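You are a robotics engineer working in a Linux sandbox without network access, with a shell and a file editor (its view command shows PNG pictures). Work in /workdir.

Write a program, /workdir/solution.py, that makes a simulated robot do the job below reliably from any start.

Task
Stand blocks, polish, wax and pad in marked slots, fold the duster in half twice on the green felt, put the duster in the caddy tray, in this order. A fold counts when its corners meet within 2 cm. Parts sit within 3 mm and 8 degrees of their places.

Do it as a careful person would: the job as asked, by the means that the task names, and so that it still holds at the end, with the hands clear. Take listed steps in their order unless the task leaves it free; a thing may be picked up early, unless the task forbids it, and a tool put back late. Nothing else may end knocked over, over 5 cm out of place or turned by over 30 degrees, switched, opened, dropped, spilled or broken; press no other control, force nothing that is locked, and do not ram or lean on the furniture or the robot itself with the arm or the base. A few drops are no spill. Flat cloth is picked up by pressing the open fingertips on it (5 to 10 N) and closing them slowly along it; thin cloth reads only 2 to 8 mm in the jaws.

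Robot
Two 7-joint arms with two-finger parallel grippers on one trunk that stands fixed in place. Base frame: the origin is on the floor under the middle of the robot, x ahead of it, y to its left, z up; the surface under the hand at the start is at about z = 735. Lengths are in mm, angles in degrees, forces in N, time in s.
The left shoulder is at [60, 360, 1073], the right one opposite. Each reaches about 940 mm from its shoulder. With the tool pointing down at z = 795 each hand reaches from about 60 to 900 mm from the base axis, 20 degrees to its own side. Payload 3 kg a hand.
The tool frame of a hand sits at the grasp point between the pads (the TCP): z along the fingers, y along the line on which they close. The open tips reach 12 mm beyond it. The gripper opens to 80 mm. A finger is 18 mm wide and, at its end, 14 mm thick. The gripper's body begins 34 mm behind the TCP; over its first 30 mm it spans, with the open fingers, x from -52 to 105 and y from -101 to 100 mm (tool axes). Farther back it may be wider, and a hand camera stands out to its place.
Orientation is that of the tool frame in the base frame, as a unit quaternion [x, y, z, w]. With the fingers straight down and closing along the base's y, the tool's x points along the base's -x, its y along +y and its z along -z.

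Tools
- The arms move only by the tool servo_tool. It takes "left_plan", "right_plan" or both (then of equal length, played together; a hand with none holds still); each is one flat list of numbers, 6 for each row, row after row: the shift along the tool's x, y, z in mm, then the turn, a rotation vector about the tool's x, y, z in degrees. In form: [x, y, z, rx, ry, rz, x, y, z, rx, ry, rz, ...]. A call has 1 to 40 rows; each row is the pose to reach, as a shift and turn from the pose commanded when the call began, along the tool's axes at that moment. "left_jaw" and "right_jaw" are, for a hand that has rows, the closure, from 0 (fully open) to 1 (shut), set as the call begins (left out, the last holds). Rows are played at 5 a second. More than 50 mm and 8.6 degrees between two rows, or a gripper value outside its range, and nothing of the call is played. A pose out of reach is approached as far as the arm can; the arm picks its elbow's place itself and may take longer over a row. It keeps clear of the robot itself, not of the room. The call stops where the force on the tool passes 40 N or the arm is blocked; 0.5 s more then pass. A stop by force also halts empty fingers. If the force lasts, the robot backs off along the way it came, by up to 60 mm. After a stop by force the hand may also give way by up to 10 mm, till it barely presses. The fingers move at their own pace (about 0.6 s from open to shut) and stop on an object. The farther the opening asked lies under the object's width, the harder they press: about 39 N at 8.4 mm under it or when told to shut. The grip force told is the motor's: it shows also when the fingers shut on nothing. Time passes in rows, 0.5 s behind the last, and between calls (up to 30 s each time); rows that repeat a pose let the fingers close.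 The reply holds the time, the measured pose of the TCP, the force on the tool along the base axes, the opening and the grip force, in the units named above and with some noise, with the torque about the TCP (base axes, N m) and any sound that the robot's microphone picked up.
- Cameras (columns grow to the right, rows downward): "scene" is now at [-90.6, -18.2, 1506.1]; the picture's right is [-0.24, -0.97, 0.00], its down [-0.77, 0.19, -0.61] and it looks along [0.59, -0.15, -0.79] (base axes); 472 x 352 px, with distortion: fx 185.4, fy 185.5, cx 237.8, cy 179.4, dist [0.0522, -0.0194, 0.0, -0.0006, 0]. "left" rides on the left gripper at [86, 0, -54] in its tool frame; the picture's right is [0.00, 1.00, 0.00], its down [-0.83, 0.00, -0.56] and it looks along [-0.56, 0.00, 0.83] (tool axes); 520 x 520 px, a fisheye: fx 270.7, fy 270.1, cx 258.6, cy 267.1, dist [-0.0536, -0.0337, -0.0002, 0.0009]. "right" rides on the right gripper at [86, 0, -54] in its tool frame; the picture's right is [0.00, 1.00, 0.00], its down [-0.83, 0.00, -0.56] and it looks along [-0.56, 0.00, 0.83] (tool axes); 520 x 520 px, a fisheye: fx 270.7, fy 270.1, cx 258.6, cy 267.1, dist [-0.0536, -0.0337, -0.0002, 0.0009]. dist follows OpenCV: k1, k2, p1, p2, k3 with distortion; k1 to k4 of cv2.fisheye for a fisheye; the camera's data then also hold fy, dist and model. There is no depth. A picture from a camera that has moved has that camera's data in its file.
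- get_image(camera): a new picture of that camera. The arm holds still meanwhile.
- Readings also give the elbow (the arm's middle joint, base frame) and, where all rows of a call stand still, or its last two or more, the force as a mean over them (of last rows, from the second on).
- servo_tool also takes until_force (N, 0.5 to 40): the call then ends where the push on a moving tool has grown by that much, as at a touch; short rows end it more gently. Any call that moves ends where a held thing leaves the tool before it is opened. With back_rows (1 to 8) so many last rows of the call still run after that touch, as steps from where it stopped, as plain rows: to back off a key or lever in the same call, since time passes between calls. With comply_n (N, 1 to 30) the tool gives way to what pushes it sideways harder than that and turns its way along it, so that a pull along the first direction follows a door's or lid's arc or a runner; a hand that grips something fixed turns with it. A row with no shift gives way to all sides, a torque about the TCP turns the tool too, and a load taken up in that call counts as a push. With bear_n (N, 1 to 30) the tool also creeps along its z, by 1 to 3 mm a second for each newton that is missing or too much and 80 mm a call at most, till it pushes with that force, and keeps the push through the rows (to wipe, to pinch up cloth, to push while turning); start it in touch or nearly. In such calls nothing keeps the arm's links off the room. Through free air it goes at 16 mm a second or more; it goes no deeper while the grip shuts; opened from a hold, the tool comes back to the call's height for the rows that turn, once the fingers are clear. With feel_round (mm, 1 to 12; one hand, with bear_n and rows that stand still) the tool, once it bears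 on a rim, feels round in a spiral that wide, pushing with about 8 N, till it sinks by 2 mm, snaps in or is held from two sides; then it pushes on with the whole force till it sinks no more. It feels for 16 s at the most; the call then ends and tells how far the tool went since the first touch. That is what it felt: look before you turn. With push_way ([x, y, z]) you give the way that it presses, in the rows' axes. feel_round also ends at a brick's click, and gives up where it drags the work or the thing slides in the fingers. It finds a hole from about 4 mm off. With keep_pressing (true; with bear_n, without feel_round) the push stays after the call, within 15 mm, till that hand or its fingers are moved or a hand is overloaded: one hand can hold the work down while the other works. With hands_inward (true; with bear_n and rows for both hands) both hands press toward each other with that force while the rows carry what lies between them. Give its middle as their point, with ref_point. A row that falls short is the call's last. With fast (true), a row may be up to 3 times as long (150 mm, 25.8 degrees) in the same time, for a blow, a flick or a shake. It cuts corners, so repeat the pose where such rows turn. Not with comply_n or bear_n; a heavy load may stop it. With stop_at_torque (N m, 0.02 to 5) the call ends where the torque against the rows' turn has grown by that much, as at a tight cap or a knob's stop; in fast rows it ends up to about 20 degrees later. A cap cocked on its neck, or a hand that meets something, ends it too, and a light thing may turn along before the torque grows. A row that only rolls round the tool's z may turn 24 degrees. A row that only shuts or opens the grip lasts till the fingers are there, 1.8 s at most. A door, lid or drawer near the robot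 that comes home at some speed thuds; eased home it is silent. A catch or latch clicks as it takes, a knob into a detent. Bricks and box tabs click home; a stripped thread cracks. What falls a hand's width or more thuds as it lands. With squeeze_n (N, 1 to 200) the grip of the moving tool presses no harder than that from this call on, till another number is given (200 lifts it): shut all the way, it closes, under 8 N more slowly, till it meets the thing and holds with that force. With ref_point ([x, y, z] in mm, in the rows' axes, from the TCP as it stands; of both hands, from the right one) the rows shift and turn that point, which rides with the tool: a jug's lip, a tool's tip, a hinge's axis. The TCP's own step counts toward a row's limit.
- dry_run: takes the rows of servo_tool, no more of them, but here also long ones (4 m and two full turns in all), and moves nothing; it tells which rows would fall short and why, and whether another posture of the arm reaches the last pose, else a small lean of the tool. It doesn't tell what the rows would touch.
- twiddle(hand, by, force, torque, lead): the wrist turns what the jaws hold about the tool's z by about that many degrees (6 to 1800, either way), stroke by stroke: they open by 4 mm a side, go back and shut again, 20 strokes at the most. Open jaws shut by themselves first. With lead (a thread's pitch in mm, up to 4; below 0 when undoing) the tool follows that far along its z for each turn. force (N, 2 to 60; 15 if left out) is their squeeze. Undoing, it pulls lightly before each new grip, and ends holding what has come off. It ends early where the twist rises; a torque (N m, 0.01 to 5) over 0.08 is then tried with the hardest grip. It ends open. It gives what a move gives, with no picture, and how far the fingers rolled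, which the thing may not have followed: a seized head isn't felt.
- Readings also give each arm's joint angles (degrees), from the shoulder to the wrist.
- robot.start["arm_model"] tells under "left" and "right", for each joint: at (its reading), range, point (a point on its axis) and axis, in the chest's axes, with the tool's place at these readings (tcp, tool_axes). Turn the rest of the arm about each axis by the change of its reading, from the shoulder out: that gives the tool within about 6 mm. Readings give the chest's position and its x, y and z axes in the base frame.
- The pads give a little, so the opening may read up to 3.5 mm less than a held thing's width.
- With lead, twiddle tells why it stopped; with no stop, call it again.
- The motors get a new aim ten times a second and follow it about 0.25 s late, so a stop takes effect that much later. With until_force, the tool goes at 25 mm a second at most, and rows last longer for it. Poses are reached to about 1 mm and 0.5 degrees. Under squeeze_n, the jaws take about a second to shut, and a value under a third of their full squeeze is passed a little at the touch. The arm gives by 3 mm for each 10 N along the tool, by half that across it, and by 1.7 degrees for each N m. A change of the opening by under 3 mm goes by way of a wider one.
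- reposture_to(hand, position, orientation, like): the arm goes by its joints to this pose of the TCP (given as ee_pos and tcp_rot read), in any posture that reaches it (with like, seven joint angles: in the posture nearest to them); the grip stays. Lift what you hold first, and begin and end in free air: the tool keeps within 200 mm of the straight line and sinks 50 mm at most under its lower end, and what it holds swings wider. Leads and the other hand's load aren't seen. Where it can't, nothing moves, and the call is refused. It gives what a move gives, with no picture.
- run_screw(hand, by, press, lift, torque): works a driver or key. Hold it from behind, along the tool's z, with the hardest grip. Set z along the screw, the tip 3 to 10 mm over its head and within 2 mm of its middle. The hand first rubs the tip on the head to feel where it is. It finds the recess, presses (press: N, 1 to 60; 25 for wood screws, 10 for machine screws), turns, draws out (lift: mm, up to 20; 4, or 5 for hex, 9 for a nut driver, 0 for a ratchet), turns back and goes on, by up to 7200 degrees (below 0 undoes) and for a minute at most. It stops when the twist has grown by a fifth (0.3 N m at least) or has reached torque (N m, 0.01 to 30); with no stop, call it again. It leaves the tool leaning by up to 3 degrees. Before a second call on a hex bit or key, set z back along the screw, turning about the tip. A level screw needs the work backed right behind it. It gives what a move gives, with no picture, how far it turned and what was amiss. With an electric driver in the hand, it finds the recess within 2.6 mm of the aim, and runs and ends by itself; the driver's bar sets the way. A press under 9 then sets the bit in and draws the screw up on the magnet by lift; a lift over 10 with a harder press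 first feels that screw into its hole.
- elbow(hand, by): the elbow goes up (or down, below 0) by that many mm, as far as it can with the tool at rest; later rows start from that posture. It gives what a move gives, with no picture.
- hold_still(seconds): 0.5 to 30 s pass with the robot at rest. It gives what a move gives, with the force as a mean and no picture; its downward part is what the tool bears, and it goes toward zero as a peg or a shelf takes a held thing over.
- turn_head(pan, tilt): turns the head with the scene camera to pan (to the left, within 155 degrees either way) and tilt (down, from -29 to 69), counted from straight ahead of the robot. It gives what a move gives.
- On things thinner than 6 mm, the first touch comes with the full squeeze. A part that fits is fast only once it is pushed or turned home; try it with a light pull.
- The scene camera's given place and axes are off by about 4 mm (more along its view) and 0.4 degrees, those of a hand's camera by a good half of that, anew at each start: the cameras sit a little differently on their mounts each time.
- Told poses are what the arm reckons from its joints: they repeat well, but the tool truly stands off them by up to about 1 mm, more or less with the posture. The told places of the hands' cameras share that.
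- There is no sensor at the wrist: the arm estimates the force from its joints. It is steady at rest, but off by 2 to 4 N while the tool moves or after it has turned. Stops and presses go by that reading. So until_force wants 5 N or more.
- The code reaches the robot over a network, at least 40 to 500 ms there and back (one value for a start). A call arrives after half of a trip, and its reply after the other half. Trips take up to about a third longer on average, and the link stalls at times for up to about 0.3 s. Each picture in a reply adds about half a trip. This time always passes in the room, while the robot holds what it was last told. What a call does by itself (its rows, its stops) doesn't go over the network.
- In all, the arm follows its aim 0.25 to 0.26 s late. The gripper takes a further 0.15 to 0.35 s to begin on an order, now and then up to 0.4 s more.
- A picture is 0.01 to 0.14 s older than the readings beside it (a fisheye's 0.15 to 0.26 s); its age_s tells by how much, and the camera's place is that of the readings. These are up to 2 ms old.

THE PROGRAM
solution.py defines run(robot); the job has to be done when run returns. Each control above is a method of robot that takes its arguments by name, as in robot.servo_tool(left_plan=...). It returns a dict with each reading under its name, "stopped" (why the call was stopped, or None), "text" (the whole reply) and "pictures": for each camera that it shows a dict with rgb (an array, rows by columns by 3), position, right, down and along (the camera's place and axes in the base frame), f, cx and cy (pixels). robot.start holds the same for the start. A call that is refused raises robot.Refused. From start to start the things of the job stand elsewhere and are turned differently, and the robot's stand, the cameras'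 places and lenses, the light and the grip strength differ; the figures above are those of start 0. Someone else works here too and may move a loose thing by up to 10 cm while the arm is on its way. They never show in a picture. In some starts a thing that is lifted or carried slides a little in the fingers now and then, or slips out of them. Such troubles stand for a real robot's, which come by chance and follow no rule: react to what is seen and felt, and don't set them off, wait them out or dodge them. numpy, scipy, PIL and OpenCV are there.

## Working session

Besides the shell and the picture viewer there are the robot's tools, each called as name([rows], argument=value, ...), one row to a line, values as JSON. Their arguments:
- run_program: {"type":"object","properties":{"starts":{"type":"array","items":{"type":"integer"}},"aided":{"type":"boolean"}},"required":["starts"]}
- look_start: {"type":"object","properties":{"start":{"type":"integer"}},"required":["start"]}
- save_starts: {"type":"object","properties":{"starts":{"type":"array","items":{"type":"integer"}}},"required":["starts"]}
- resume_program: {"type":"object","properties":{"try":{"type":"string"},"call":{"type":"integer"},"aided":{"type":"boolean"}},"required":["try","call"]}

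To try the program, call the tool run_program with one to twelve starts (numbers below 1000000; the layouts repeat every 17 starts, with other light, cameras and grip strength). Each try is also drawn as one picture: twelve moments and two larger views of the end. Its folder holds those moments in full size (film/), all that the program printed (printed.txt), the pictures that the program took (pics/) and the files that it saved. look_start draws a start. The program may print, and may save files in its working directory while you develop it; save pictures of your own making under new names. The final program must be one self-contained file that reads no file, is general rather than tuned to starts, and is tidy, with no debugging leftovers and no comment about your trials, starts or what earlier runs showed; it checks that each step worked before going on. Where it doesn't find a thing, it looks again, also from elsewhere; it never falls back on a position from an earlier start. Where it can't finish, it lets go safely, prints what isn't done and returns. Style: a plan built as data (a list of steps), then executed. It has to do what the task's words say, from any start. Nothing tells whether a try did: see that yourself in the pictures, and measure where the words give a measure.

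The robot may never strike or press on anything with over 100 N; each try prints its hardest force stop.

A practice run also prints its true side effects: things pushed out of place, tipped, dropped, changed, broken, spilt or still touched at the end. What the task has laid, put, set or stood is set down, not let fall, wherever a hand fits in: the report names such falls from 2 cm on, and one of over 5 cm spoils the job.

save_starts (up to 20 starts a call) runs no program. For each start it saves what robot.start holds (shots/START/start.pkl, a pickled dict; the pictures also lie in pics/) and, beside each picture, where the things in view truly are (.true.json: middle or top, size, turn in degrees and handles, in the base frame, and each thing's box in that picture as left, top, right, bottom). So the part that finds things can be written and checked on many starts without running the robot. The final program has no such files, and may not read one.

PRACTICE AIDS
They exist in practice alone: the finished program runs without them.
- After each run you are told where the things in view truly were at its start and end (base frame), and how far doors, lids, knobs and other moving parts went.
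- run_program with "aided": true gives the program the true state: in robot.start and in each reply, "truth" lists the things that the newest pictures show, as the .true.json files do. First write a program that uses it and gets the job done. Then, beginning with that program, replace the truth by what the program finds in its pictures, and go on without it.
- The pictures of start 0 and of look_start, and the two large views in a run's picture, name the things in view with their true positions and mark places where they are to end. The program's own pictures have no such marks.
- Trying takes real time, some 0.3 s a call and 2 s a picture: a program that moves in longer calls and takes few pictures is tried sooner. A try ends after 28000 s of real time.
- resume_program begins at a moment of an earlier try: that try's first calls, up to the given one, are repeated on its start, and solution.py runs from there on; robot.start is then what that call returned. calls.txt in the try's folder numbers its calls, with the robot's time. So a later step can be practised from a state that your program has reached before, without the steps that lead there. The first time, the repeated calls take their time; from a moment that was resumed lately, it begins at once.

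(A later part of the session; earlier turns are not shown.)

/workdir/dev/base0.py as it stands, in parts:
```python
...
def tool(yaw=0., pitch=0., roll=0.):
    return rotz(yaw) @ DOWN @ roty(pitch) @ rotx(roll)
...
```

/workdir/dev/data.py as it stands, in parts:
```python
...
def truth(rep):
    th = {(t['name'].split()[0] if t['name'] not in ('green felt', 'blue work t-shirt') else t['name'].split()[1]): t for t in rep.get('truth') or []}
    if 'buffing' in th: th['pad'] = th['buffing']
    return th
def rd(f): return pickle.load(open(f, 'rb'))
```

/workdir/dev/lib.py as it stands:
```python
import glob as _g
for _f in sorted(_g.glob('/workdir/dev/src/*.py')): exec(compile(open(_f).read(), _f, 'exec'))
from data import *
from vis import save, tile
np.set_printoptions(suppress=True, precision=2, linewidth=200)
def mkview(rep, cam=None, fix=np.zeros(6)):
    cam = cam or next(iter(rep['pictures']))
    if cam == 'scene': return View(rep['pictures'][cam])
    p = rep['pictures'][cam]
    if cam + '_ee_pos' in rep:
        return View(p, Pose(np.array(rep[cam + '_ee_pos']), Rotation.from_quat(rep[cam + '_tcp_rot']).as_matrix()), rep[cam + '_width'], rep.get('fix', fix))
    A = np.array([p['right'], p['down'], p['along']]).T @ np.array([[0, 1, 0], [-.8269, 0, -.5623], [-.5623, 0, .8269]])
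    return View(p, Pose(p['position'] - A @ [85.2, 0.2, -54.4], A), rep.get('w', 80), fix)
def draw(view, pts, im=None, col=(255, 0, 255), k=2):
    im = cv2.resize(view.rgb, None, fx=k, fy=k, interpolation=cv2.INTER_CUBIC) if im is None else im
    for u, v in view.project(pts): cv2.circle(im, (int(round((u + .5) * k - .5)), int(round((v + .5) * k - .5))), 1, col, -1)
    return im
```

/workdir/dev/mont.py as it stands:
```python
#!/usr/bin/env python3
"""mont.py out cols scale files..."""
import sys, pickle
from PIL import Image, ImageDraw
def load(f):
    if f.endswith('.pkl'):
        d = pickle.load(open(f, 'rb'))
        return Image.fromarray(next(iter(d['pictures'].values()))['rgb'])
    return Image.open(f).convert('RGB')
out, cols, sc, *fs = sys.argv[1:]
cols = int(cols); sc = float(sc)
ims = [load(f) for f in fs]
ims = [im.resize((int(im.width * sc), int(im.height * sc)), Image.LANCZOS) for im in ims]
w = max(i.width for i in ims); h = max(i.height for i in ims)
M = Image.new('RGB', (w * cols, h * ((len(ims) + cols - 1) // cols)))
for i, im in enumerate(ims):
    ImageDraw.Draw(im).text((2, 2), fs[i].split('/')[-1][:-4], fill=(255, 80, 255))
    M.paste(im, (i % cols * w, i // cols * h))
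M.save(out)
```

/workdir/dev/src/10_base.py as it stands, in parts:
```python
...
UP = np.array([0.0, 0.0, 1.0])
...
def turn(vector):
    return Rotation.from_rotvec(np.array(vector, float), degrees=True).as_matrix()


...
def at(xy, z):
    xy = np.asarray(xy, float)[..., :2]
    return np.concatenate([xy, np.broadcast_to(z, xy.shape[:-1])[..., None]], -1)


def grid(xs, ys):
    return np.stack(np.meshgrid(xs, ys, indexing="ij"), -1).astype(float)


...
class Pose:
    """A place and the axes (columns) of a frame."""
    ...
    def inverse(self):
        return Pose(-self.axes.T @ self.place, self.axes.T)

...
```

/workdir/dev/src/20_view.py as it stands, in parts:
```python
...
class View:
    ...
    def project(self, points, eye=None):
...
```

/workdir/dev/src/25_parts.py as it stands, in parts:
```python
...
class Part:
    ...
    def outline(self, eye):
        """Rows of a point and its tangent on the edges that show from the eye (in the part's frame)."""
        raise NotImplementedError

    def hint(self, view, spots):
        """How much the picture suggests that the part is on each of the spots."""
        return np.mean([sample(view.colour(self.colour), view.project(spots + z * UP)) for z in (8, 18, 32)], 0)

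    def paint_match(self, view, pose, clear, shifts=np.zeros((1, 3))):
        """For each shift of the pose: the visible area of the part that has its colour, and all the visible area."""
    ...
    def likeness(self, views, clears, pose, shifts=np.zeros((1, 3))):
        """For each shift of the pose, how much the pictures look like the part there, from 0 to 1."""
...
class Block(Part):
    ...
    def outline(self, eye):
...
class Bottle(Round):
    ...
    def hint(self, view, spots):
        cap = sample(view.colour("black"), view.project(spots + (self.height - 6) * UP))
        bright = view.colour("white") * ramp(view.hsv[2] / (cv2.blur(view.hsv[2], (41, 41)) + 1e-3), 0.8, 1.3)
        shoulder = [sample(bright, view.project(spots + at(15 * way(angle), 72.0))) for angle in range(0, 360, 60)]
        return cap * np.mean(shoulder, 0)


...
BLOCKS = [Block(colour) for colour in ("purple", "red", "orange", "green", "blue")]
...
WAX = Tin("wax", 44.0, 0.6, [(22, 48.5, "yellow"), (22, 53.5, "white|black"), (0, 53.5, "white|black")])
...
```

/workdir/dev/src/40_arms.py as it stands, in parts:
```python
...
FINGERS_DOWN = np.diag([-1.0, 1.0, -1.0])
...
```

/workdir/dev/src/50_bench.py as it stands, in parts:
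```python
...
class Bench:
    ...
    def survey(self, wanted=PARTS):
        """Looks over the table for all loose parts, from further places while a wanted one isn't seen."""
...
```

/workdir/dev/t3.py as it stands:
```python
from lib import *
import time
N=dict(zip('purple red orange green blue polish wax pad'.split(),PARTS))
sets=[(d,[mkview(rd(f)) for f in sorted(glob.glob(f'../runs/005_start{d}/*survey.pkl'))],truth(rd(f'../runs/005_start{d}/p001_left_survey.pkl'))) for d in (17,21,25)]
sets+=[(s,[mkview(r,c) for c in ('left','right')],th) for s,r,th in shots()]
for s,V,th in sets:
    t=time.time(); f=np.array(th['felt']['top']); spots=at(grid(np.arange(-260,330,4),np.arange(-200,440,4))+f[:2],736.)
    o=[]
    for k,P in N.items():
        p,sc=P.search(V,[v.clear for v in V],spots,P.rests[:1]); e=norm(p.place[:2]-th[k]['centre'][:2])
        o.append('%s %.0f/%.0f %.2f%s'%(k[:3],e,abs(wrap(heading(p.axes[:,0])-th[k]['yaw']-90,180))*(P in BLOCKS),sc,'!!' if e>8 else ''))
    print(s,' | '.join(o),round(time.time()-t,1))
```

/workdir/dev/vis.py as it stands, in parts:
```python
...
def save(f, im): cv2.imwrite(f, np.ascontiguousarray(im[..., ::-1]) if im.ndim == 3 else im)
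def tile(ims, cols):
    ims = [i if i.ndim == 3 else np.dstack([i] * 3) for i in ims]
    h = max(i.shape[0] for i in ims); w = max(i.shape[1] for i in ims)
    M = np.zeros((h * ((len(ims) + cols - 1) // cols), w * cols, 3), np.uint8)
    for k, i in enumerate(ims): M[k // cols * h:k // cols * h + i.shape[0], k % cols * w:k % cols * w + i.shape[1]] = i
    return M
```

View /workdir/start0/pics/000_scene.png

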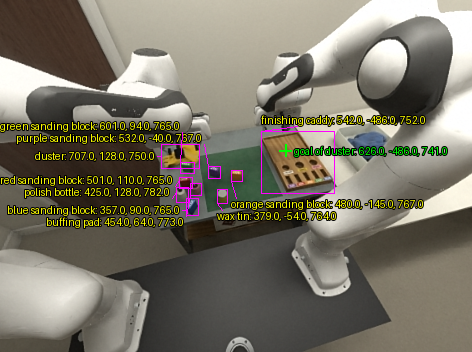

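```bash
cd /workdir; cat dev/data.py; ls runs; ls runs/006_start33 | head -80; grep -n "polish" runs/006_start33/log.txt | cut -c1-260 | tail -32
```

```text
import glob, json, pickle, numpy as np
def shots():
    for d in sorted(glob.glob('/workdir/shots/*'), key=lambda s: int(s.split('/')[-1])):
        rep = pickle.load(open(d + '/start.pkl', 'rb')); th = {}
        for c in ['scene', 'left', 'right']:
            for t in json.load(open(f'{d}/pics/000_{c}.true.json'))['things']: th[t['name'].split()[0] if t['name'] not in ('green felt', 'blue work t-shirt') else t['name'].split()[1]] = t
        th['pad'] = th.get('buffing')
        yield d.split('/')[-1], rep, th
def truth(rep):
    th = {(t['name'].split()[0] if t['name'] not in ('green felt', 'blue work t-shirt') else t['name'].split()[1]): t for t in rep.get('truth') or []}
    if 'buffing' in th: th['pad'] = th['buffing']
    return th
def rd(f): return pickle.load(open(f, 'rb'))
002_start1
003_start0
004_start10
005_start17
005_start21
005_start25
005_start28
006_start27
006_start28
006_start33
calls.txt
film
film.png
log.txt
p003_right_view_from.pkl
p005_right_view_from.pkl
p007_right_view_from.pkl
p009_left_view_from.pkl
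p011_left_view_from.pkl
p014_right_view_from.pkl
p016_right_view_from.pkl
p018_right_view_from.pkl
p020_right_view_from.pkl
p023_left_view_from.pkl
p025_left_view_from.pkl
p028_right_pick.pkl
p034_right_sight.pkl
p037_right_sight.pkl
p046_right_insert.pkl
p048_left_view_from.pkl
p050_left_view_from.pkl
p053_right_view_from.pkl
p055_right_view_from.pkl
p057_right_view_from.pkl
p059_right_view_from.pkl
p062_left_view_from.pkl
p064_left_view_from.pkl
p067_right_pick.pkl
p073_right_sight.pkl
p076_right_sight.pkl
p085_right_insert.pkl
p087_left_view_from.pkl
p089_left_view_from.pkl
p092_right_view_from.pkl
p094_right_view_from.pkl
p096_right_view_from.pkl
p098_right_view_from.pkl
p101_left_view_from.pkl
p103_left_view_from.pkl
p105_left_pick.pkl
p111_left_set_aside.pkl
p117_left_view_from.pkl
p119_left_view_from.pkl
p122_right_view_from.pkl
p124_right_pick.pkl
p130_right_sight.pkl
p133_right_sight.pkl
p142_right_insert.pkl
p144_right_pick.pkl
p150_right_sight.pkl
p153_right_sight.pkl
p158_right_insert.pkl
p160_left_pick.pkl
p166_left_set_aside.pkl
p173_right_pick.pkl
p179_right_sight.pkl
p182_right_sight.pkl
p191_right_insert.pkl
p193_right_pick.pkl
p199_right_sight.pkl
p202_right_sight.pkl
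p211_right_insert.pkl
p213_left_view_from.pkl
p215_left_view_from.pkl
p218_right_view_from.pkl
pics
printed.txt
solution.py
7:[14 28s w38] search (polish, (V, V, V), arr, 1) -> None P([398.1 293.8 735. ] [0. 0. 0.]) TRUE [397.0, 295.0, 782.0] yaw 162.0 tilt 0
34:[53 102s w142] search (polish, (V, V, V), arr, 1) -> None P([397.9 293.7 735. ] [0. 0. 0.]) TRUE [397.0, 295.0, 782.0] yaw 162.0 tilt 0
60:[92 180s w221] search (polish, (V, V, V), arr, 1) -> None P([398.3 293.7 735. ] [0. 0. 0.]) TRUE [397.0, 295.0, 782.0] yaw 162.0 tilt 0
78:[122 240s w278] search (polish, (V, V, V), arr, 1) -> None P([396.6 294.2 735. ] [0. 0. 0.]) TRUE [397.0, 295.0, 782.0] yaw 162.0 tilt 0
95:[144 278s w316] recheck (polish, V) -> None P([396.4 296.2 735.1] [ 0.4 -0.   0. ]) TRUE [397.0, 295.0, 782.0] yaw 162.0 tilt 0
125:[193 369s w427] recheck (polish, V) -> None P([396.4 295.8 735.3] [ 0.2 -0.1  0.1]) TRUE [397.0, 295.0, 782.0] yaw 162.0 tilt 0
126:[197 376s w441] pick (polish, G(right w36 True foot [ 0.2 -1.7 63.9] up [0.3 0.6])) -> True TRUE [396.0, 295.0, 782.0] yaw 162.0 tilt 0
128:[199 383s w456] measure_hold (polish, G(right w36 True foot [ 0.2 -0.6 63.3] up [0.6 0.7]), V) -> True TRUE [518.0, -308.0, 871.0] yaw 162.0 tilt 0
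130:[202 386s w461] measure_hold (polish, G(right w36 True foot [ 0.5  0.  63.1] up [0.7 0.7]), V) -> True TRUE [520.0, -308.0, 824.0] yaw 163.0 tilt 1
133:[208 395s w473] try_slot (polish, G(right w36 True foot [ 0.5  0.  63.1] up [0.7 0.7]), False) -> True TRUE [522.0, -308.0, 790.0] yaw 163.0 tilt 0
135:[211 398s w479] check_seated (polish, V) -> None None TRUE [517.0, -308.0, 864.0] yaw 163.0 tilt 2
136:[218 412s w498] search (polish, (V, V, V), arr, 1) -> None None TRUE [538.0, 5.0, 928.0] yaw 74.0 tilt 15
139:[218 412s w500] search (polish, (V, V, V), arr, None) -> None P([ 410.2 -306.7  753. ] [-126.2    2.4  126.2]) TRUE [538.0, 5.0, 928.0] yaw 74.0 tilt 15
```

```bash
cd /workdir/dev; python3 t3.py 2>&1 | cut -c1-200
```

```text
17 pur 2/0 0.65 | red 3/1 0.64 | ora 2/0 0.64 | gre 3/1 0.54 | blu 3/1 0.58 | pol 5/0 0.57 | wax 402/0 0.11!! | pad 4/0 0.65 1.4
21 pur 1/1 0.70 | red 1/2 0.62 | ora 1/1 0.66 | gre 2/0 0.47 | blu 1/1 0.68 | pol 1/0 0.60 | wax 223/0 0.12!! | pad 2/0 0.73 1.3
25 pur 3/0 0.63 | red 3/3 0.51 | ora 3/1 0.60 | gre 1/1 0.63 | blu 3/0 0.64 | pol 3/0 0.56 | wax 244/0 0.10!! | pad 3/0 0.69 1.4
0 pur 2/1 0.65 | red 2/3 0.67 | ora 2/1 0.62 | gre 2/5 0.50 | blu 1/0 0.71 | pol 456/0 0.31!! | wax 398/0 0.13!! | pad 2/0 0.73 1.0
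1 pur 2/1 0.67 | red 2/1 0.58 | ora 5/3 0.45 | gre 3/3 0.44 | blu 3/0 0.66 | pol 2/0 0.63 | wax 229/0 0.08!! | pad 2/0 0.48 1.3
2 pur 5/0 0.69 | red 3/3 0.52 | ora 4/1 0.64 | gre 2/1 0.61 | blu 2/2 0.56 | pol 2/0 0.55 | wax 413/0 0.17!! | pad 4/0 0.66 1.0
3 pur 5/0 0.63 | red 50/64 0.11!! | ora 6/1 0.73 | gre 6/1 0.61 | blu 31/10 0.07!! | pol 4/0 0.73 | wax 272/0 0.12!! | pad 5/0 0.72 1.3
4 pur 2/0 0.62 | red 2/4 0.51 | ora 3/0 0.55 | gre 379/28 0.05!! | blu 1/1 0.56 | pol 18/0 0.17!! | wax 145/0 0.11!! | pad 2/0 0.62 1.4
5 pur 2/1 0.70 | red 4/4 0.65 | ora 3/2 0.62 | gre 7/1 0.54 | blu 3/2 0.58 | pol 297/0 0.12!! | wax 269/0 0.11!! | pad 2/0 0.63 1.0
6 pur 2/0 0.64 | red 4/0 0.63 | ora 4/1 0.69 | gre 6/1 0.40 | blu 4/0 0.65 | pol 4/0 0.61 | wax 161/0 0.15!! | pad 4/0 0.79 1.2
7 pur 5/1 0.61 | red 4/2 0.71 | ora 2/0 0.56 | gre 1/1 0.57 | blu 4/1 0.67 | pol 2/0 0.53 | wax 249/0 0.16!! | pad 4/0 0.65 1.0
8 pur 3/0 0.63 | red 2/1 0.67 | ora 2/1 0.68 | gre 2/0 0.63 | blu 3/0 0.64 | pol 3/0 0.53 | wax 2/0 0.58 | pad 3/0 0.69 0.9
9 pur 2/1 0.68 | red 2/3 0.67 | ora 3/1 0.58 | gre 3/1 0.59 | blu 2/6 0.56 | pol 2/0 0.42 | wax 255/0 0.16!! | pad 4/0 0.69 0.9
10 pur 2/0 0.54 | red 2/3 0.69 | ora 0/7 0.60 | gre 2/1 0.56 | blu 2/1 0.69 | pol 2/0 0.56 | wax 282/0 0.10!! | pad 2/0 0.71 1.2
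11 pur 4/1 0.74 | red 3/3 0.42 | ora 0/2 0.66 | gre 5/7 0.68 | blu 4/1 0.72 | pol 4/0 0.53 | wax 312/0 0.14!! | pad 200/0 0.06!! 1.3
12 pur 3/0 0.68 | red 2/1 0.71 | ora 417/23 0.02!! | gre 390/83 0.13!! | blu 4/1 0.64 | pol 3/0 0.76 | wax 308/0 0.21!! | pad 2/0 0.53 1.5
13 pur 5/1 0.61 | red 1/3 0.64 | ora 7/2 0.55 | gre 2/1 0.56 | blu 6/1 0.63 | pol 4/0 0.61 | wax 130/0 0.10!! | pad 3/0 0.70 1.2
14 pur 3/1 0.59 | red 2/8 0.48 | ora 2/2 0.27 | gre 3/1 0.35 | blu 1/1 0.71 | pol 4/0 0.54 | wax 3/0 0.57 | pad 3/0 0.14 1.7
15 pur 2/1 0.70 | red 2/1 0.56 | ora 2/1 0.66 | gre 2/2 0.54 | blu 1/3 0.62 | pol 245/0 0.28!! | wax 208/0 0.15!! | pad 2/0 0.67 1.3
16 pur 4/1 0.67 | red 5/1 0.56 | ora 3/2 0.40 | gre 3/1 0.54 | blu 3/1 0.60 | pol 343/0 0.24!! | wax 285/0 0.20!! | pad 2/0 0.69 1.5
```

```bash
cd /workdir/dev; cat > t4.py <<'E'
from lib import *
d=17
V=[mkview(rd(f)) for f in sorted(glob.glob(f'../runs/005_start{d}/*survey.pkl'))]; th=truth(rd(f'../runs/005_start{d}/p001_left_survey.pkl'))
print(th['wax'])
pose=Pose(at(th['wax']['centre'],th['wax']['foot_top_z'][0]),np.eye(3))
f=np.array(th['felt']['top']); spots=at(grid(np.arange(-260,330,4),np.arange(-200,440,4))+f[:2],736.)
ims=[]
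for v in V:
    print(WAX.likeness([v],[v.clear],pose), WAX.paint_match(v,pose,v.clear).T, WAX.hint(v,pose.place[None]))
    im=draw(v,pose(WAX.outline(pose.inverse(v.eye.place))[::3,:3]),k=4)
    u=(v.project(pose.place+25*UP)*4).astype(int); ims.append(im[max(u[1]-150,0):u[1]+150,max(u[0]-150,0):u[0]+150])
for v in V: ims.append(cv2.resize((WAX.hint(v,spots)*255).astype(np.uint8),(300,300)))
save('/tmp/a.png',tile(ims,3))
E
python3 t4.py; sed -n 125,140p ../runs/006_start33/log.txt | cut -c1-300; sed -n 205,214p ../runs/006_start33/calls.txt | cut -c1-300
```

```text
{'name': 'wax tin', 'centre': [379.0, -54.0, 764.0], 'size': [44.0, 44.0, 54.0], 'yaw': 166.0, 'tilt': 0, 'foot_top_z': [737.0, 791.0]}
[0.64] [[53.62 63.48]] [0.68]
[0.36] [[53.03 64.28]] [0.67]
[0.7] [[48.39 54.97]] [0.67]
[193 369s w427] recheck (polish, V) -> None P([396.4 295.8 735.3] [ 0.2 -0.1  0.1]) TRUE [397.0, 295.0, 782.0] yaw 162.0 tilt 0
[197 376s w441] pick (polish, G(right w36 True foot [ 0.2 -1.7 63.9] up [0.3 0.6])) -> True TRUE [396.0, 295.0, 782.0] yaw 162.0 tilt 0
[198 383s w455] carry (G(right w36 True foot [ 0.2 -1.7 63.9] up [0.3 0.6]), P([ 518.6 -306.1  857.8] [ 127.1 -126.5   -0.3])) -> True 
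[199 383s w456] measure_hold (polish, G(right w36 True foot [ 0.2 -0.6 63.3] up [0.6 0.7]), V) -> True TRUE [518.0, -308.0, 871.0] yaw 162.0 tilt 0
[199 383s w456] track_caddy (V, (arr)) -> True P([ 592.3 -385.   768.9] [-0.  -0.   0.2])
[202 386s w461] measure_hold (polish, G(right w36 True foot [ 0.5  0.  63.1] up [0.7 0.7]), V) -> True TRUE [520.0, -308.0, 824.0] yaw 163.0 tilt 1
[202 386s w461] track_caddy (V, (arr)) -> True P([ 591.7 -385.3  768.9] [-0.   0.   0.2])
[208 395s w473]    stop: stopped in row 11 (right hand): touch [] (array([ 521.4, -306.3,  807.2]), 35.2)
[208 395s w473] try_slot (polish, G(right w36 True foot [ 0.5  0.  63.1] up [0.7 0.7]), False) -> True TRUE [522.0, -308.0, 790.0] yaw 163.0 tilt 0
[211 398s w479] track_caddy (V) -> True P([ 592.1 -385.3  769.1] [-0.  -0.   0.2])
[211 398s w479] check_seated (polish, V) -> None None TRUE [517.0, -308.0, 864.0] yaw 163.0 tilt 2
[218 412s w498] search (polish, (V, V, V), arr, 1) -> None None TRUE [538.0, 5.0, 928.0] yaw 74.0 tilt 15
[218 412s w498] search (wax, (V, V, V), arr, 1) -> None P([607.3 269.2 735. ] [0. 0. 0.]) TRUE [606.0, 271.0, 762.0] yaw -95.0 tilt 0
[218 412s w498] search (pad, (V, V, V), arr, 1) -> None P([467.2  30.2 737. ] [0. 0. 0.]) TRUE [468.0, 30.0, 775.0] yaw -79.0 tilt 0
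[218 412s w500] search (polish, (V, V, V), arr, None) -> None P([ 410.2 -306.7  753. ] [-126.2    2.4  126.2]) TRUE [538.0, 5.0, 928.0] yaw 74.0 tilt 15
[218 412s w500] survey () -> None 
205 389.7 s servo_tool
206 390.9 s servo_tool
207 392.0 s servo_tool
208 395.0 s servo_tool
209 396.7 s servo_tool
210 398.4 s servo_tool
211 398.7 s get_image
212 402.2 s servo_tool
213 402.4 s get_image
214 405.2 s servo_tool
```

View /tmp/a.png

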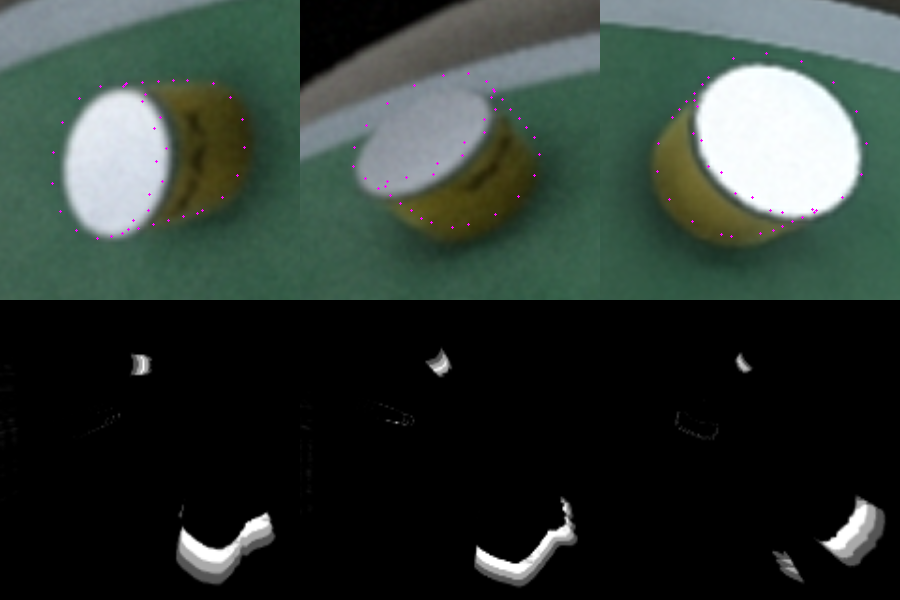

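```bash
cd /workdir/dev; python3 mont.py /tmp/a.png 3 0.8 ../runs/006_start33/p202* ../runs/006_start33/p211* ../runs/006_start33/p218*; python3 -c "
import pickle
for n in ('p202_right_sight','p211_right_insert','p218_right_view_from','p191_right_insert'):
    d=pickle.load(open('../runs/006_start33/%s.pkl'%n,'rb')); print({k:v for k,v in d.items() if k.startswith('right')})
"
```

```text
{'right_ee_pos': [519.9, -306.1, 840.9], 'right_tcp_rot': [0.708, -0.707, 0.001, 0.008], 'right_contact_force': [0.5, 0.8, -0.7], 'right_wrist_torque': [0.08, 0.07, -0.02], 'right_width': 35.2, 'right_grip_force': 35.6, 'right_joint angles': [-9.2, 12.2, 14.8, 143.9, -8.9, 25.2, -76.7], 'right_elbow': [206.1, -362.2, 1365.0], "right joints allow a turn about the tool's z of": [210.0, -170.0], 'right_mean force': [-0.68, 1.7, -0.01]}
{'right_ee_pos': [520.0, -306.4, 880.4], 'right_tcp_rot': [0.711, -0.703, -0.003, 0.011], 'right_contact_force': [0.5, -1.2, -1.8], 'right_wrist_torque': [-0.04, 0.15, 0.03], 'right_width': 44.2, 'right_grip_force': 0.1, 'right_joint angles': [-13.7, 6.3, 19.9, 143.8, -5.1, 31.6, -80.0], 'right_elbow': [175.1, -358.9, 1379.1], "right joints allow a turn about the tool's z of": [200.0, -130.0], 'right_mean force': [-0.46, -0.72, -0.75]}
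{'right_ee_pos': [543.4, -16.2, 943.8], 'right_tcp_rot': [0.003, 0.992, 0.001, -0.127], 'right_contact_force': [1.0, 0.5, -2.6], 'right_wrist_torque': [-0.23, 0.1, 0.12], 'right_width': 80.0, 'right_grip_force': 0.0, 'right_joint angles': [13.9, 23.8, 21.4, 105.6, -0.1, 64.1, 34.9], 'right_elbow': [245.0, -282.9, 1330.9], "right joints allow a turn about the tool's z of": [90.0, -280.0], 'right_mean force': [-0.46, -0.72, -0.75]}
{'right_ee_pos': [439.9, -480.7, 879.5], 'right_tcp_rot': [-0.006, 1.0, -0.002, 0.01], 'right_contact_force': [-1.4, -0.5, 0.0], 'right_wrist_torque': [0.08, -0.11, -0.24], 'right_width': 28.5, 'right_grip_force': 0.0, 'right_joint angles': [-11.4, -3.4, -6.4, 157.3, -0.5, 25.0, -18.0], 'right_elbow': [120.2, -381.1, 1393.1], "right joints allow a turn about the tool's z of": [140.0, -190.0], 'right_mean force': [-1.55, -0.61, 0.93]}
```

View /tmp/a.png

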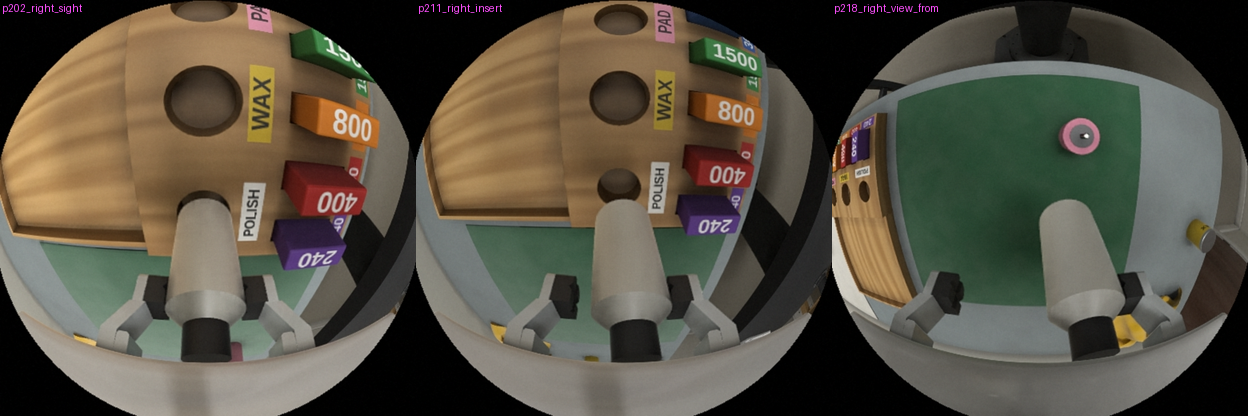

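```bash
cd /workdir; grep -v "search\|track_caddy" runs/006_start28/log.txt | cut -c1-230 | tail -42
```

```text
[58 111s w151] check_seated (purple block, V) -> None P([ 343.2 -292.2  742.9] [-0.   0.1  0.2]) TRUE [342.0, -292.0, 773.0] yaw -90.0 tilt 0
[58 111s w151] stand (purple block) -> None TRUE [342.0, -292.0, 773.0] yaw -90.0 tilt 0
[60 116s w155] recheck (red block, V) -> None P([513.6 237.6 734.8] [ -0.1   0.4 127.8]) TRUE [509.0, 240.0, 765.0] yaw -142.0 tilt 0
[60 116s w155] recheck (orange block, V) -> None P([419.9 276.3 734.8] [-0.5  0.1 87.1]) TRUE [416.0, 279.0, 765.0] yaw 173.0 tilt 0
[60 116s w155] recheck (blue block, V) -> None P([492.9 171.4 734.9] [  0.6   1.7 168.6]) TRUE [489.0, 173.0, 765.0] yaw -102.0 tilt 0
[60 116s w155] recheck (polish, V) -> None P([574.  243.6 734.8] [-0.3  0.2  0. ]) TRUE [570.0, 246.0, 782.0] yaw -79.0 tilt 0
[64 124s w160] pick (red block, G(left w50 False foot [-0.1  0.3 48.3] up [ 0.2 -0.3])) -> True TRUE [511.0, 237.0, 765.0] yaw -142.0 tilt 0
[65 129s w166] carry (G(left w50 False foot [-0.1  0.3 48.3] up [ 0.2 -0.3]), P([595.9 -26.1 785.3] [-173.5  -46.5   -0.2])) -> True 
[66 129s w167] measure_hold (red block, G(left w50 False foot [ 2.6  1.9 51. ] up [-25.1  -0.7]), V) -> True TRUE [594.0, -27.0, 850.0] yaw -150.0 tilt 0
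[68 133s w172]    stop: stopped in row 7 (left hand): touch [] (array([613.5, -14.6, 783.3]), 49.6)
[70 136s w174] set_aside (red block, G(left w50 False foot [ 2.6  1.9 51. ] up [-25.1  -0.7])) -> None TRUE [627.0, -6.0, 747.0] yaw -30.0 tilt 90
[73 143s w181] recheck (red block, V) -> None P([601.7 -21.8 747. ] [52.4 90.7 90.7]) TRUE [627.0, -6.0, 747.0] yaw -30.0 tilt 90
[73 143s w181] pick (red block, G(right w20 True foot [ 0.  0. 48.] up [0. 0.])) -> False TRUE [627.0, -6.0, 747.0] yaw -30.0 tilt 90
[76 152s w187] recheck (red block, V) -> None P([598.6 -17.7 746.2] [53.6 92.3 89.2]) TRUE [627.0, -6.0, 747.0] yaw -30.0 tilt 90
[79 158s w193]    stop: stopped in row 5 (left hand): touch [] (array([635.1,   3.2, 770.6]), 63.6)
[80 160s w194] pick (red block, G(left w50 False foot [ 33.9  -0.  -25. ] up [-39.8   0. ])) -> False TRUE [627.0, -6.0, 747.0] yaw -30.0 tilt 90
[98 193s w230] survey () -> None 
[100 200s w234] recheck (red block, V) -> None P([599.2 -17.9 746.3] [54.1 92.1 89.1]) TRUE [627.0, -6.0, 747.0] yaw -30.0 tilt 90
[103 206s w238]    stop: stopped in row 4 (left hand): touch [] (array([636. ,   2.7, 771.8]), 63.6)
[104 208s w239] pick (red block, G(left w50 False foot [ 33.9  -0.  -25. ] up [-39.8   0. ])) -> False TRUE [627.0, -6.0, 747.0] yaw -30.0 tilt 90
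[111 220s w253] survey () -> None 
[114 231s w260] recheck (red block, V) -> None P([599.1 -17.9 746.4] [53.8 92.  89.2]) TRUE [627.0, -6.0, 747.0] yaw -30.0 tilt 90
[117 239s w265]    stop: stopped in row 4 (left hand): touch [] (array([635.3,   1.9, 771.3]), 63.6)
[118 240s w266] pick (red block, G(left w50 False foot [ 33.9   0.  -25. ] up [-39.8  -0. ])) -> False TRUE [627.0, -6.0, 747.0] yaw -30.0 tilt 90
[136 275s w303] survey () -> None 
[138 282s w308] recheck (red block, V) -> None P([598.5 -18.  746.4] [53.5 91.6 89.7]) TRUE [627.0, -6.0, 747.0] yaw -30.0 tilt 90
[141 289s w313]    stop: stopped in row 4 (left hand): touch [] (array([634.9,   3.1, 770.5]), 63.6)
[142 291s w315] pick (red block, G(left w50 False foot [ 33.9   0.  -25. ] up [-39.8   0. ])) -> False TRUE [627.0, -6.0, 747.0] yaw -30.0 tilt 90
[146 301s w323] unwind (left) -> None [-2.6, -22.6, 2.6, 149.4, 1.3, 53.0, -0.8]
[151 309s w333] survey () -> None 
[154 321s w342] recheck (red block, V) -> None P([598.7 -17.3 746.3] [53.6 91.9 89.2]) TRUE [627.0, -6.0, 747.0] yaw -30.0 tilt 90
[157 328s w346]    stop: stopped in row 4 (left hand): touch [] (array([635. ,   2.8, 771.1]), 63.6)
[158 329s w347] pick (red block, G(left w50 False foot [ 33.9   0.  -25. ] up [-39.8  -0. ])) -> False TRUE [627.0, -6.0, 747.0] yaw -30.0 tilt 90
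[167 350s w366] unwind (right) -> None [-2.9, -22.7, 2.9, 149.6, 1.5, 52.7, -0.8]
[178 367s w388] survey () -> None 
[180 375s w395] recheck (red block, V) -> None P([598.2 -17.5 746.3] [53.5 91.3 89.8]) TRUE [627.0, -6.0, 747.0] yaw -30.0 tilt 90
[183 381s w401]    stop: stopped in row 4 (left hand): touch [] (array([634.6,   2.7, 771. ]), 63.6)
[184 383s w402] pick (red block, G(left w50 False foot [ 33.9  -0.  -25. ] up [-39.8   0. ])) -> False TRUE [627.0, -6.0, 747.0] yaw -30.0 tilt 90
[191 394s w424] survey () -> None 
[194 406s w444] recheck (red block, V) -> None P([598.6 -17.4 746.3] [53.9 92.1 89.3]) TRUE [627.0, -6.0, 747.0] yaw -30.0 tilt 90
[197 413s w455]    stop: stopped in row 4 (left hand): touch [] (array([634. ,   3.1, 771.1]), 63.6)
[198 414s w456] pick (red block, G(left w50 False foot [ 33.9   0.  -25. ] up [-39.8  -0. ])) -> False TRUE [627.0, -6.0, 747.0] yaw -30.0 tilt 90
```

```bash
cd /workdir; grep -n "blue" runs/006_start27/log.txt | grep -v search | head -3 | cut -c1-100; awk '/pick \(blue/{f=1} f' runs/006_start27/log.txt | grep -v search | cut -c1-230 | head -48
```

```text
81:[119 217s w265] recheck (blue block, V) -> None P([398.   35.6 737.2] [ 0.  -0.4 30.2]) TRUE [398
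83:[123 225s w269] pick (blue block, G(right w20 True foot [-0.   0.1 48. ] up [ 0.3 -0.2])) -> True
85:[125 231s w279] measure_hold (blue block, G(right w20 True foot [ 0.2 -0.1 47.9] up [-0.9  0.1]),
[123 225s w269] pick (blue block, G(right w20 True foot [-0.   0.1 48. ] up [ 0.3 -0.2])) -> True TRUE [398.0, 36.0, 767.0] yaw -60.0 tilt 1
[124 231s w277] carry (G(right w20 True foot [-0.   0.1 48. ] up [ 0.3 -0.2]), P([ 341.4 -530.4  842.2] [   0.4 -179.6    0.3])) -> True 
[125 231s w279] measure_hold (blue block, G(right w20 True foot [ 0.2 -0.1 47.9] up [-0.9  0.1]), V) -> True TRUE [342.0, -531.0, 856.0] yaw -90.0 tilt 0
[125 231s w279] track_caddy (V, (arr)) -> True P([ 491.6 -435.7  768.6] [-0.   0.   0.1])
[128 234s w284] measure_hold (blue block, G(right w20 True foot [ 1.7 -0.4 44.5] up [0.6 0.3]), V) -> True TRUE [342.0, -530.0, 808.0] yaw -90.0 tilt 1
[128 234s w284] track_caddy (V, (arr)) -> True P([ 491.7 -435.5  769. ] [-0.   0.1  0.2])
[134 241s w291]    stop: stopped in row 2 (right hand): touch [] (array([ 343.5, -530.1,  816.4]), 19.6)
[134 241s w291] try_slot (blue block, G(right w20 True foot [ 1.7 -0.4 44.5] up [0.6 0.3]), False) -> False TRUE [344.0, -530.0, 799.0] yaw -90.0 tilt 1
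[136 242s w293] measure_hold (blue block, G(right w20 True foot [ 2.1 -0.6 44.1] up [0.4 0.5]), V) -> True TRUE [345.0, -529.0, 804.0] yaw -90.0 tilt 1
[136 242s w293] track_caddy (V, (arr)) -> True P([ 491.7 -435.7  769.2] [-0.   0.1  0.1])
[138 245s w295]    stop: stopped in row 2 (right hand): touch [] (array([ 342.6, -530.1,  815.6]), 19.6)
[138 245s w295] try_slot (blue block, G(right w20 True foot [ 2.1 -0.6 44.1] up [0.4 0.5]), False) -> False TRUE [343.0, -530.0, 798.0] yaw -90.0 tilt 1
[140 246s w298] measure_hold (blue block, G(right w20 True foot [ 2.2 -0.6 43.9] up [0.6 0.4]), V) -> True TRUE [345.0, -529.0, 804.0] yaw -90.0 tilt 1
[140 246s w298] track_caddy (V, (arr)) -> True P([ 491.8 -435.7  768.9] [-0.   0.1  0.1])
[146 253s w305]    stop: stopped in row 3 (right hand): touch [] (array([ 343.3, -529.6,  814.2]), 19.6)
[146 253s w305] try_slot (blue block, G(right w20 True foot [ 2.2 -0.6 43.9] up [0.6 0.4]), False) -> False TRUE [346.0, -529.0, 798.0] yaw -90.0 tilt 8
[148 254s w308] measure_hold (blue block, G(right w20 True foot [-3.7 -0.2 40.9] up [9.1 0.2]), V) -> True TRUE [347.0, -528.0, 806.0] yaw -90.0 tilt 9
[148 254s w308] track_caddy (V, (arr)) -> True P([ 491.6 -435.5  769.2] [-0.   0.1  0.1])
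[153 260s w316]    stop: stopped in row 4 (right hand): touch [] (array([ 344.7, -529.4,  807.8]), 19.6)
[155 273s w335]    stop: stopped in row 3 (right hand): touch [] (array([ 335.4, -529.7,  801.1]), 19.6)
[156 274s w337]    stop: stopped in row 3 (right hand): touch [] (array([ 335.8, -529.3,  800.8]), 19.6)
[156 274s w337] try_slot (blue block, G(right w20 True foot [-3.7 -0.2 40.9] up [9.1 0.2]), True) -> False TRUE [337.0, -529.0, 788.0] yaw -90.0 tilt 13
[158 275s w340] measure_hold (blue block, G(right w20 True foot [-13.1  -0.7  37.5] up [22.9  0.6]), V) -> True TRUE [346.0, -528.0, 807.0] yaw -89.0 tilt 15
[158 275s w340] track_caddy (V, (arr)) -> True P([ 492.  -435.4  769.1] [-0.   0.   0.1])
[164 284s w350]    stop: stopped in row 11 (right hand): touch [] (array([ 344.9, -529.1,  786. ]), 19.6)
[165 285s w351]    stop: stopped in row 3 (right hand): touch [] (array([ 344.8, -529.2,  785.9]), 19.6)
[166 286s w353]    stop: stopped in row 3 (right hand): touch [] (array([ 344.9, -529.3,  785.9]), 19.6)
[166 286s w353] try_slot (blue block, G(right w20 True foot [-13.1  -0.7  37.5] up [22.9  0.6]), True) -> False TRUE [343.0, -529.0, 773.0] yaw -89.0 tilt 1
[167 291s w359] carry (G(right w20 True foot [-13.1  -0.7  37.5] up [22.9  0.6]), P([ 351.  -197.7  776.6] [   0.6 -156.5   -0.8])) -> True 
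[168 291s w361] measure_hold (blue block, G(right w20 True foot [-14.5  -0.6  37.8] up [23.7  0.2]), V) -> True TRUE [349.0, -197.0, 837.0] yaw -89.0 tilt 1
[170 295s w365]    stop: stopped in row 5 (right hand): touch [] (array([ 351.2, -197.8,  780.1]), 19.6)
[172 298s w367] set_aside (blue block, G(right w20 True foot [-14.5  -0.6  37.8] up [23.7  0.2])) -> None TRUE [349.0, -198.0, 767.0] yaw -90.0 tilt 0
[174 302s w369] unwind (right) -> None [-2.9, -22.3, 2.8, 149.2, 1.5, 53.3, -1.4]
[176 305s w372] recheck (blue block, V) -> None P([ 347.9 -198.3  737.1] [ 0.3 -0.4  0.7]) TRUE [349.0, -198.0, 767.0] yaw -90.0 tilt 0
[180 312s w377] pick (blue block, G(right w20 True foot [ 0.5  0.6 47.5] up [ 0.4 -0. ])) -> True TRUE [349.0, -199.0, 767.0] yaw -89.0 tilt 1
[181 316s w384] carry (G(right w20 True foot [ 0.5  0.6 47.5] up [ 0.4 -0. ]), P([ 342.5 -530.3  841.7] [   0.3 -179.6    0. ])) -> True 
[182 316s w385] measure_hold (blue block, G(right w20 True foot [ 0.   0.4 47.6] up [ 1.1 -0.3]), V) -> True TRUE [342.0, -530.0, 856.0] yaw -90.0 tilt 1
[182 316s w385] track_caddy (V, (arr)) -> True P([ 491.8 -435.3  768.7] [-0.   0.1  0.1])
[185 320s w391] measure_hold (blue block, G(right w20 True foot [-0.1  0.3 47.4] up [ 2.2 -0.2]), V) -> True TRUE [343.0, -529.0, 808.0] yaw -90.0 tilt 2
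[185 320s w391] track_caddy (V, (arr)) -> True P([ 492.  -434.7  768.9] [-0.   0.1  0.2])
[187 324s w398]    stop: stopped in row 12 (right hand): touch [] (array([ 343.3, -529.8,  791.5]), 19.6)
[187 324s w398] try_slot (blue block, G(right w20 True foot [-0.1  0.3 47.4] up [ 2.2 -0.2]), False) -> True TRUE [343.0, -530.0, 774.0] yaw -90.0 tilt 2
[190 327s w403] track_caddy (V) -> True P([ 491.8 -435.2  768.5] [0.  0.  0.1])
[190 327s w403] check_seated (blue block, V) -> None P([ 341.5 -529.5  742.6] [0.  0.  0.1]) TRUE [342.0, -530.0, 773.0] yaw -90.0 tilt 0
[190 327s w403] stand (blue block) -> None TRUE [342.0, -530.0, 773.0] yaw -90.0 tilt 0
[192 331s w409] recheck (polish, V) -> None P([376.4 150.1 735.3] [-0.  -0.1 -0.8]) TRUE [376.0, 149.0, 782.0] yaw 29.0 tilt 0
[196 339s w419] pick (polish, G(right w36 True foot [-0.1 -0.8 64. ] up [0.1 0.5])) -> True TRUE [376.0, 149.0, 782.0] yaw 29.0 tilt 0
[197 344s w434] carry (G(right w36 True foot [-0.1 -0.8 64. ] up [0.1 0.5]), P([ 419.9 -357.3  857.5] [ 127.1 -126.8   -0.4])) -> True 
```

```bash
cd /workdir/dev; cat > t5.py <<'E'
from lib import *
ims=[]
for f,P,foot,up in (('006_start27/p128_right_sight',BLOCKS[4],(1.7,-.4,44.5),(.6,.3)),('006_start27/p128_right_sight',BLOCKS[4],(.2,-.1,47.9),(-.9,.1))):
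    v=mkview(rd(f'../runs/{f}.pkl'))
    inv=Pose(np.array(foot),turn((up[1],-up[0],0))@FINGERS_DOWN)
    pose=v.tool@inv
    ims.append(draw(v,pose(P.outline(pose.inverse(v.eye.place))[:,:3]),k=3)[500:1500,520:1040])
v=mkview(rd('../runs/006_start28/p066_left_set_aside.pkl')); ims.append(cv2.resize(v.rgb,None,fx=2,fy=2)[300:1000,150:900])
save('/tmp/a.png',cv2.resize(np.hstack([np.pad(i,((0,1000-i.shape[0]),(0,0),(0,0))) for i in ims]),None,fx=.8,fy=.8,interpolation=cv2.INTER_AREA))
E
python3 t5.py
```

```text
(no output)
```

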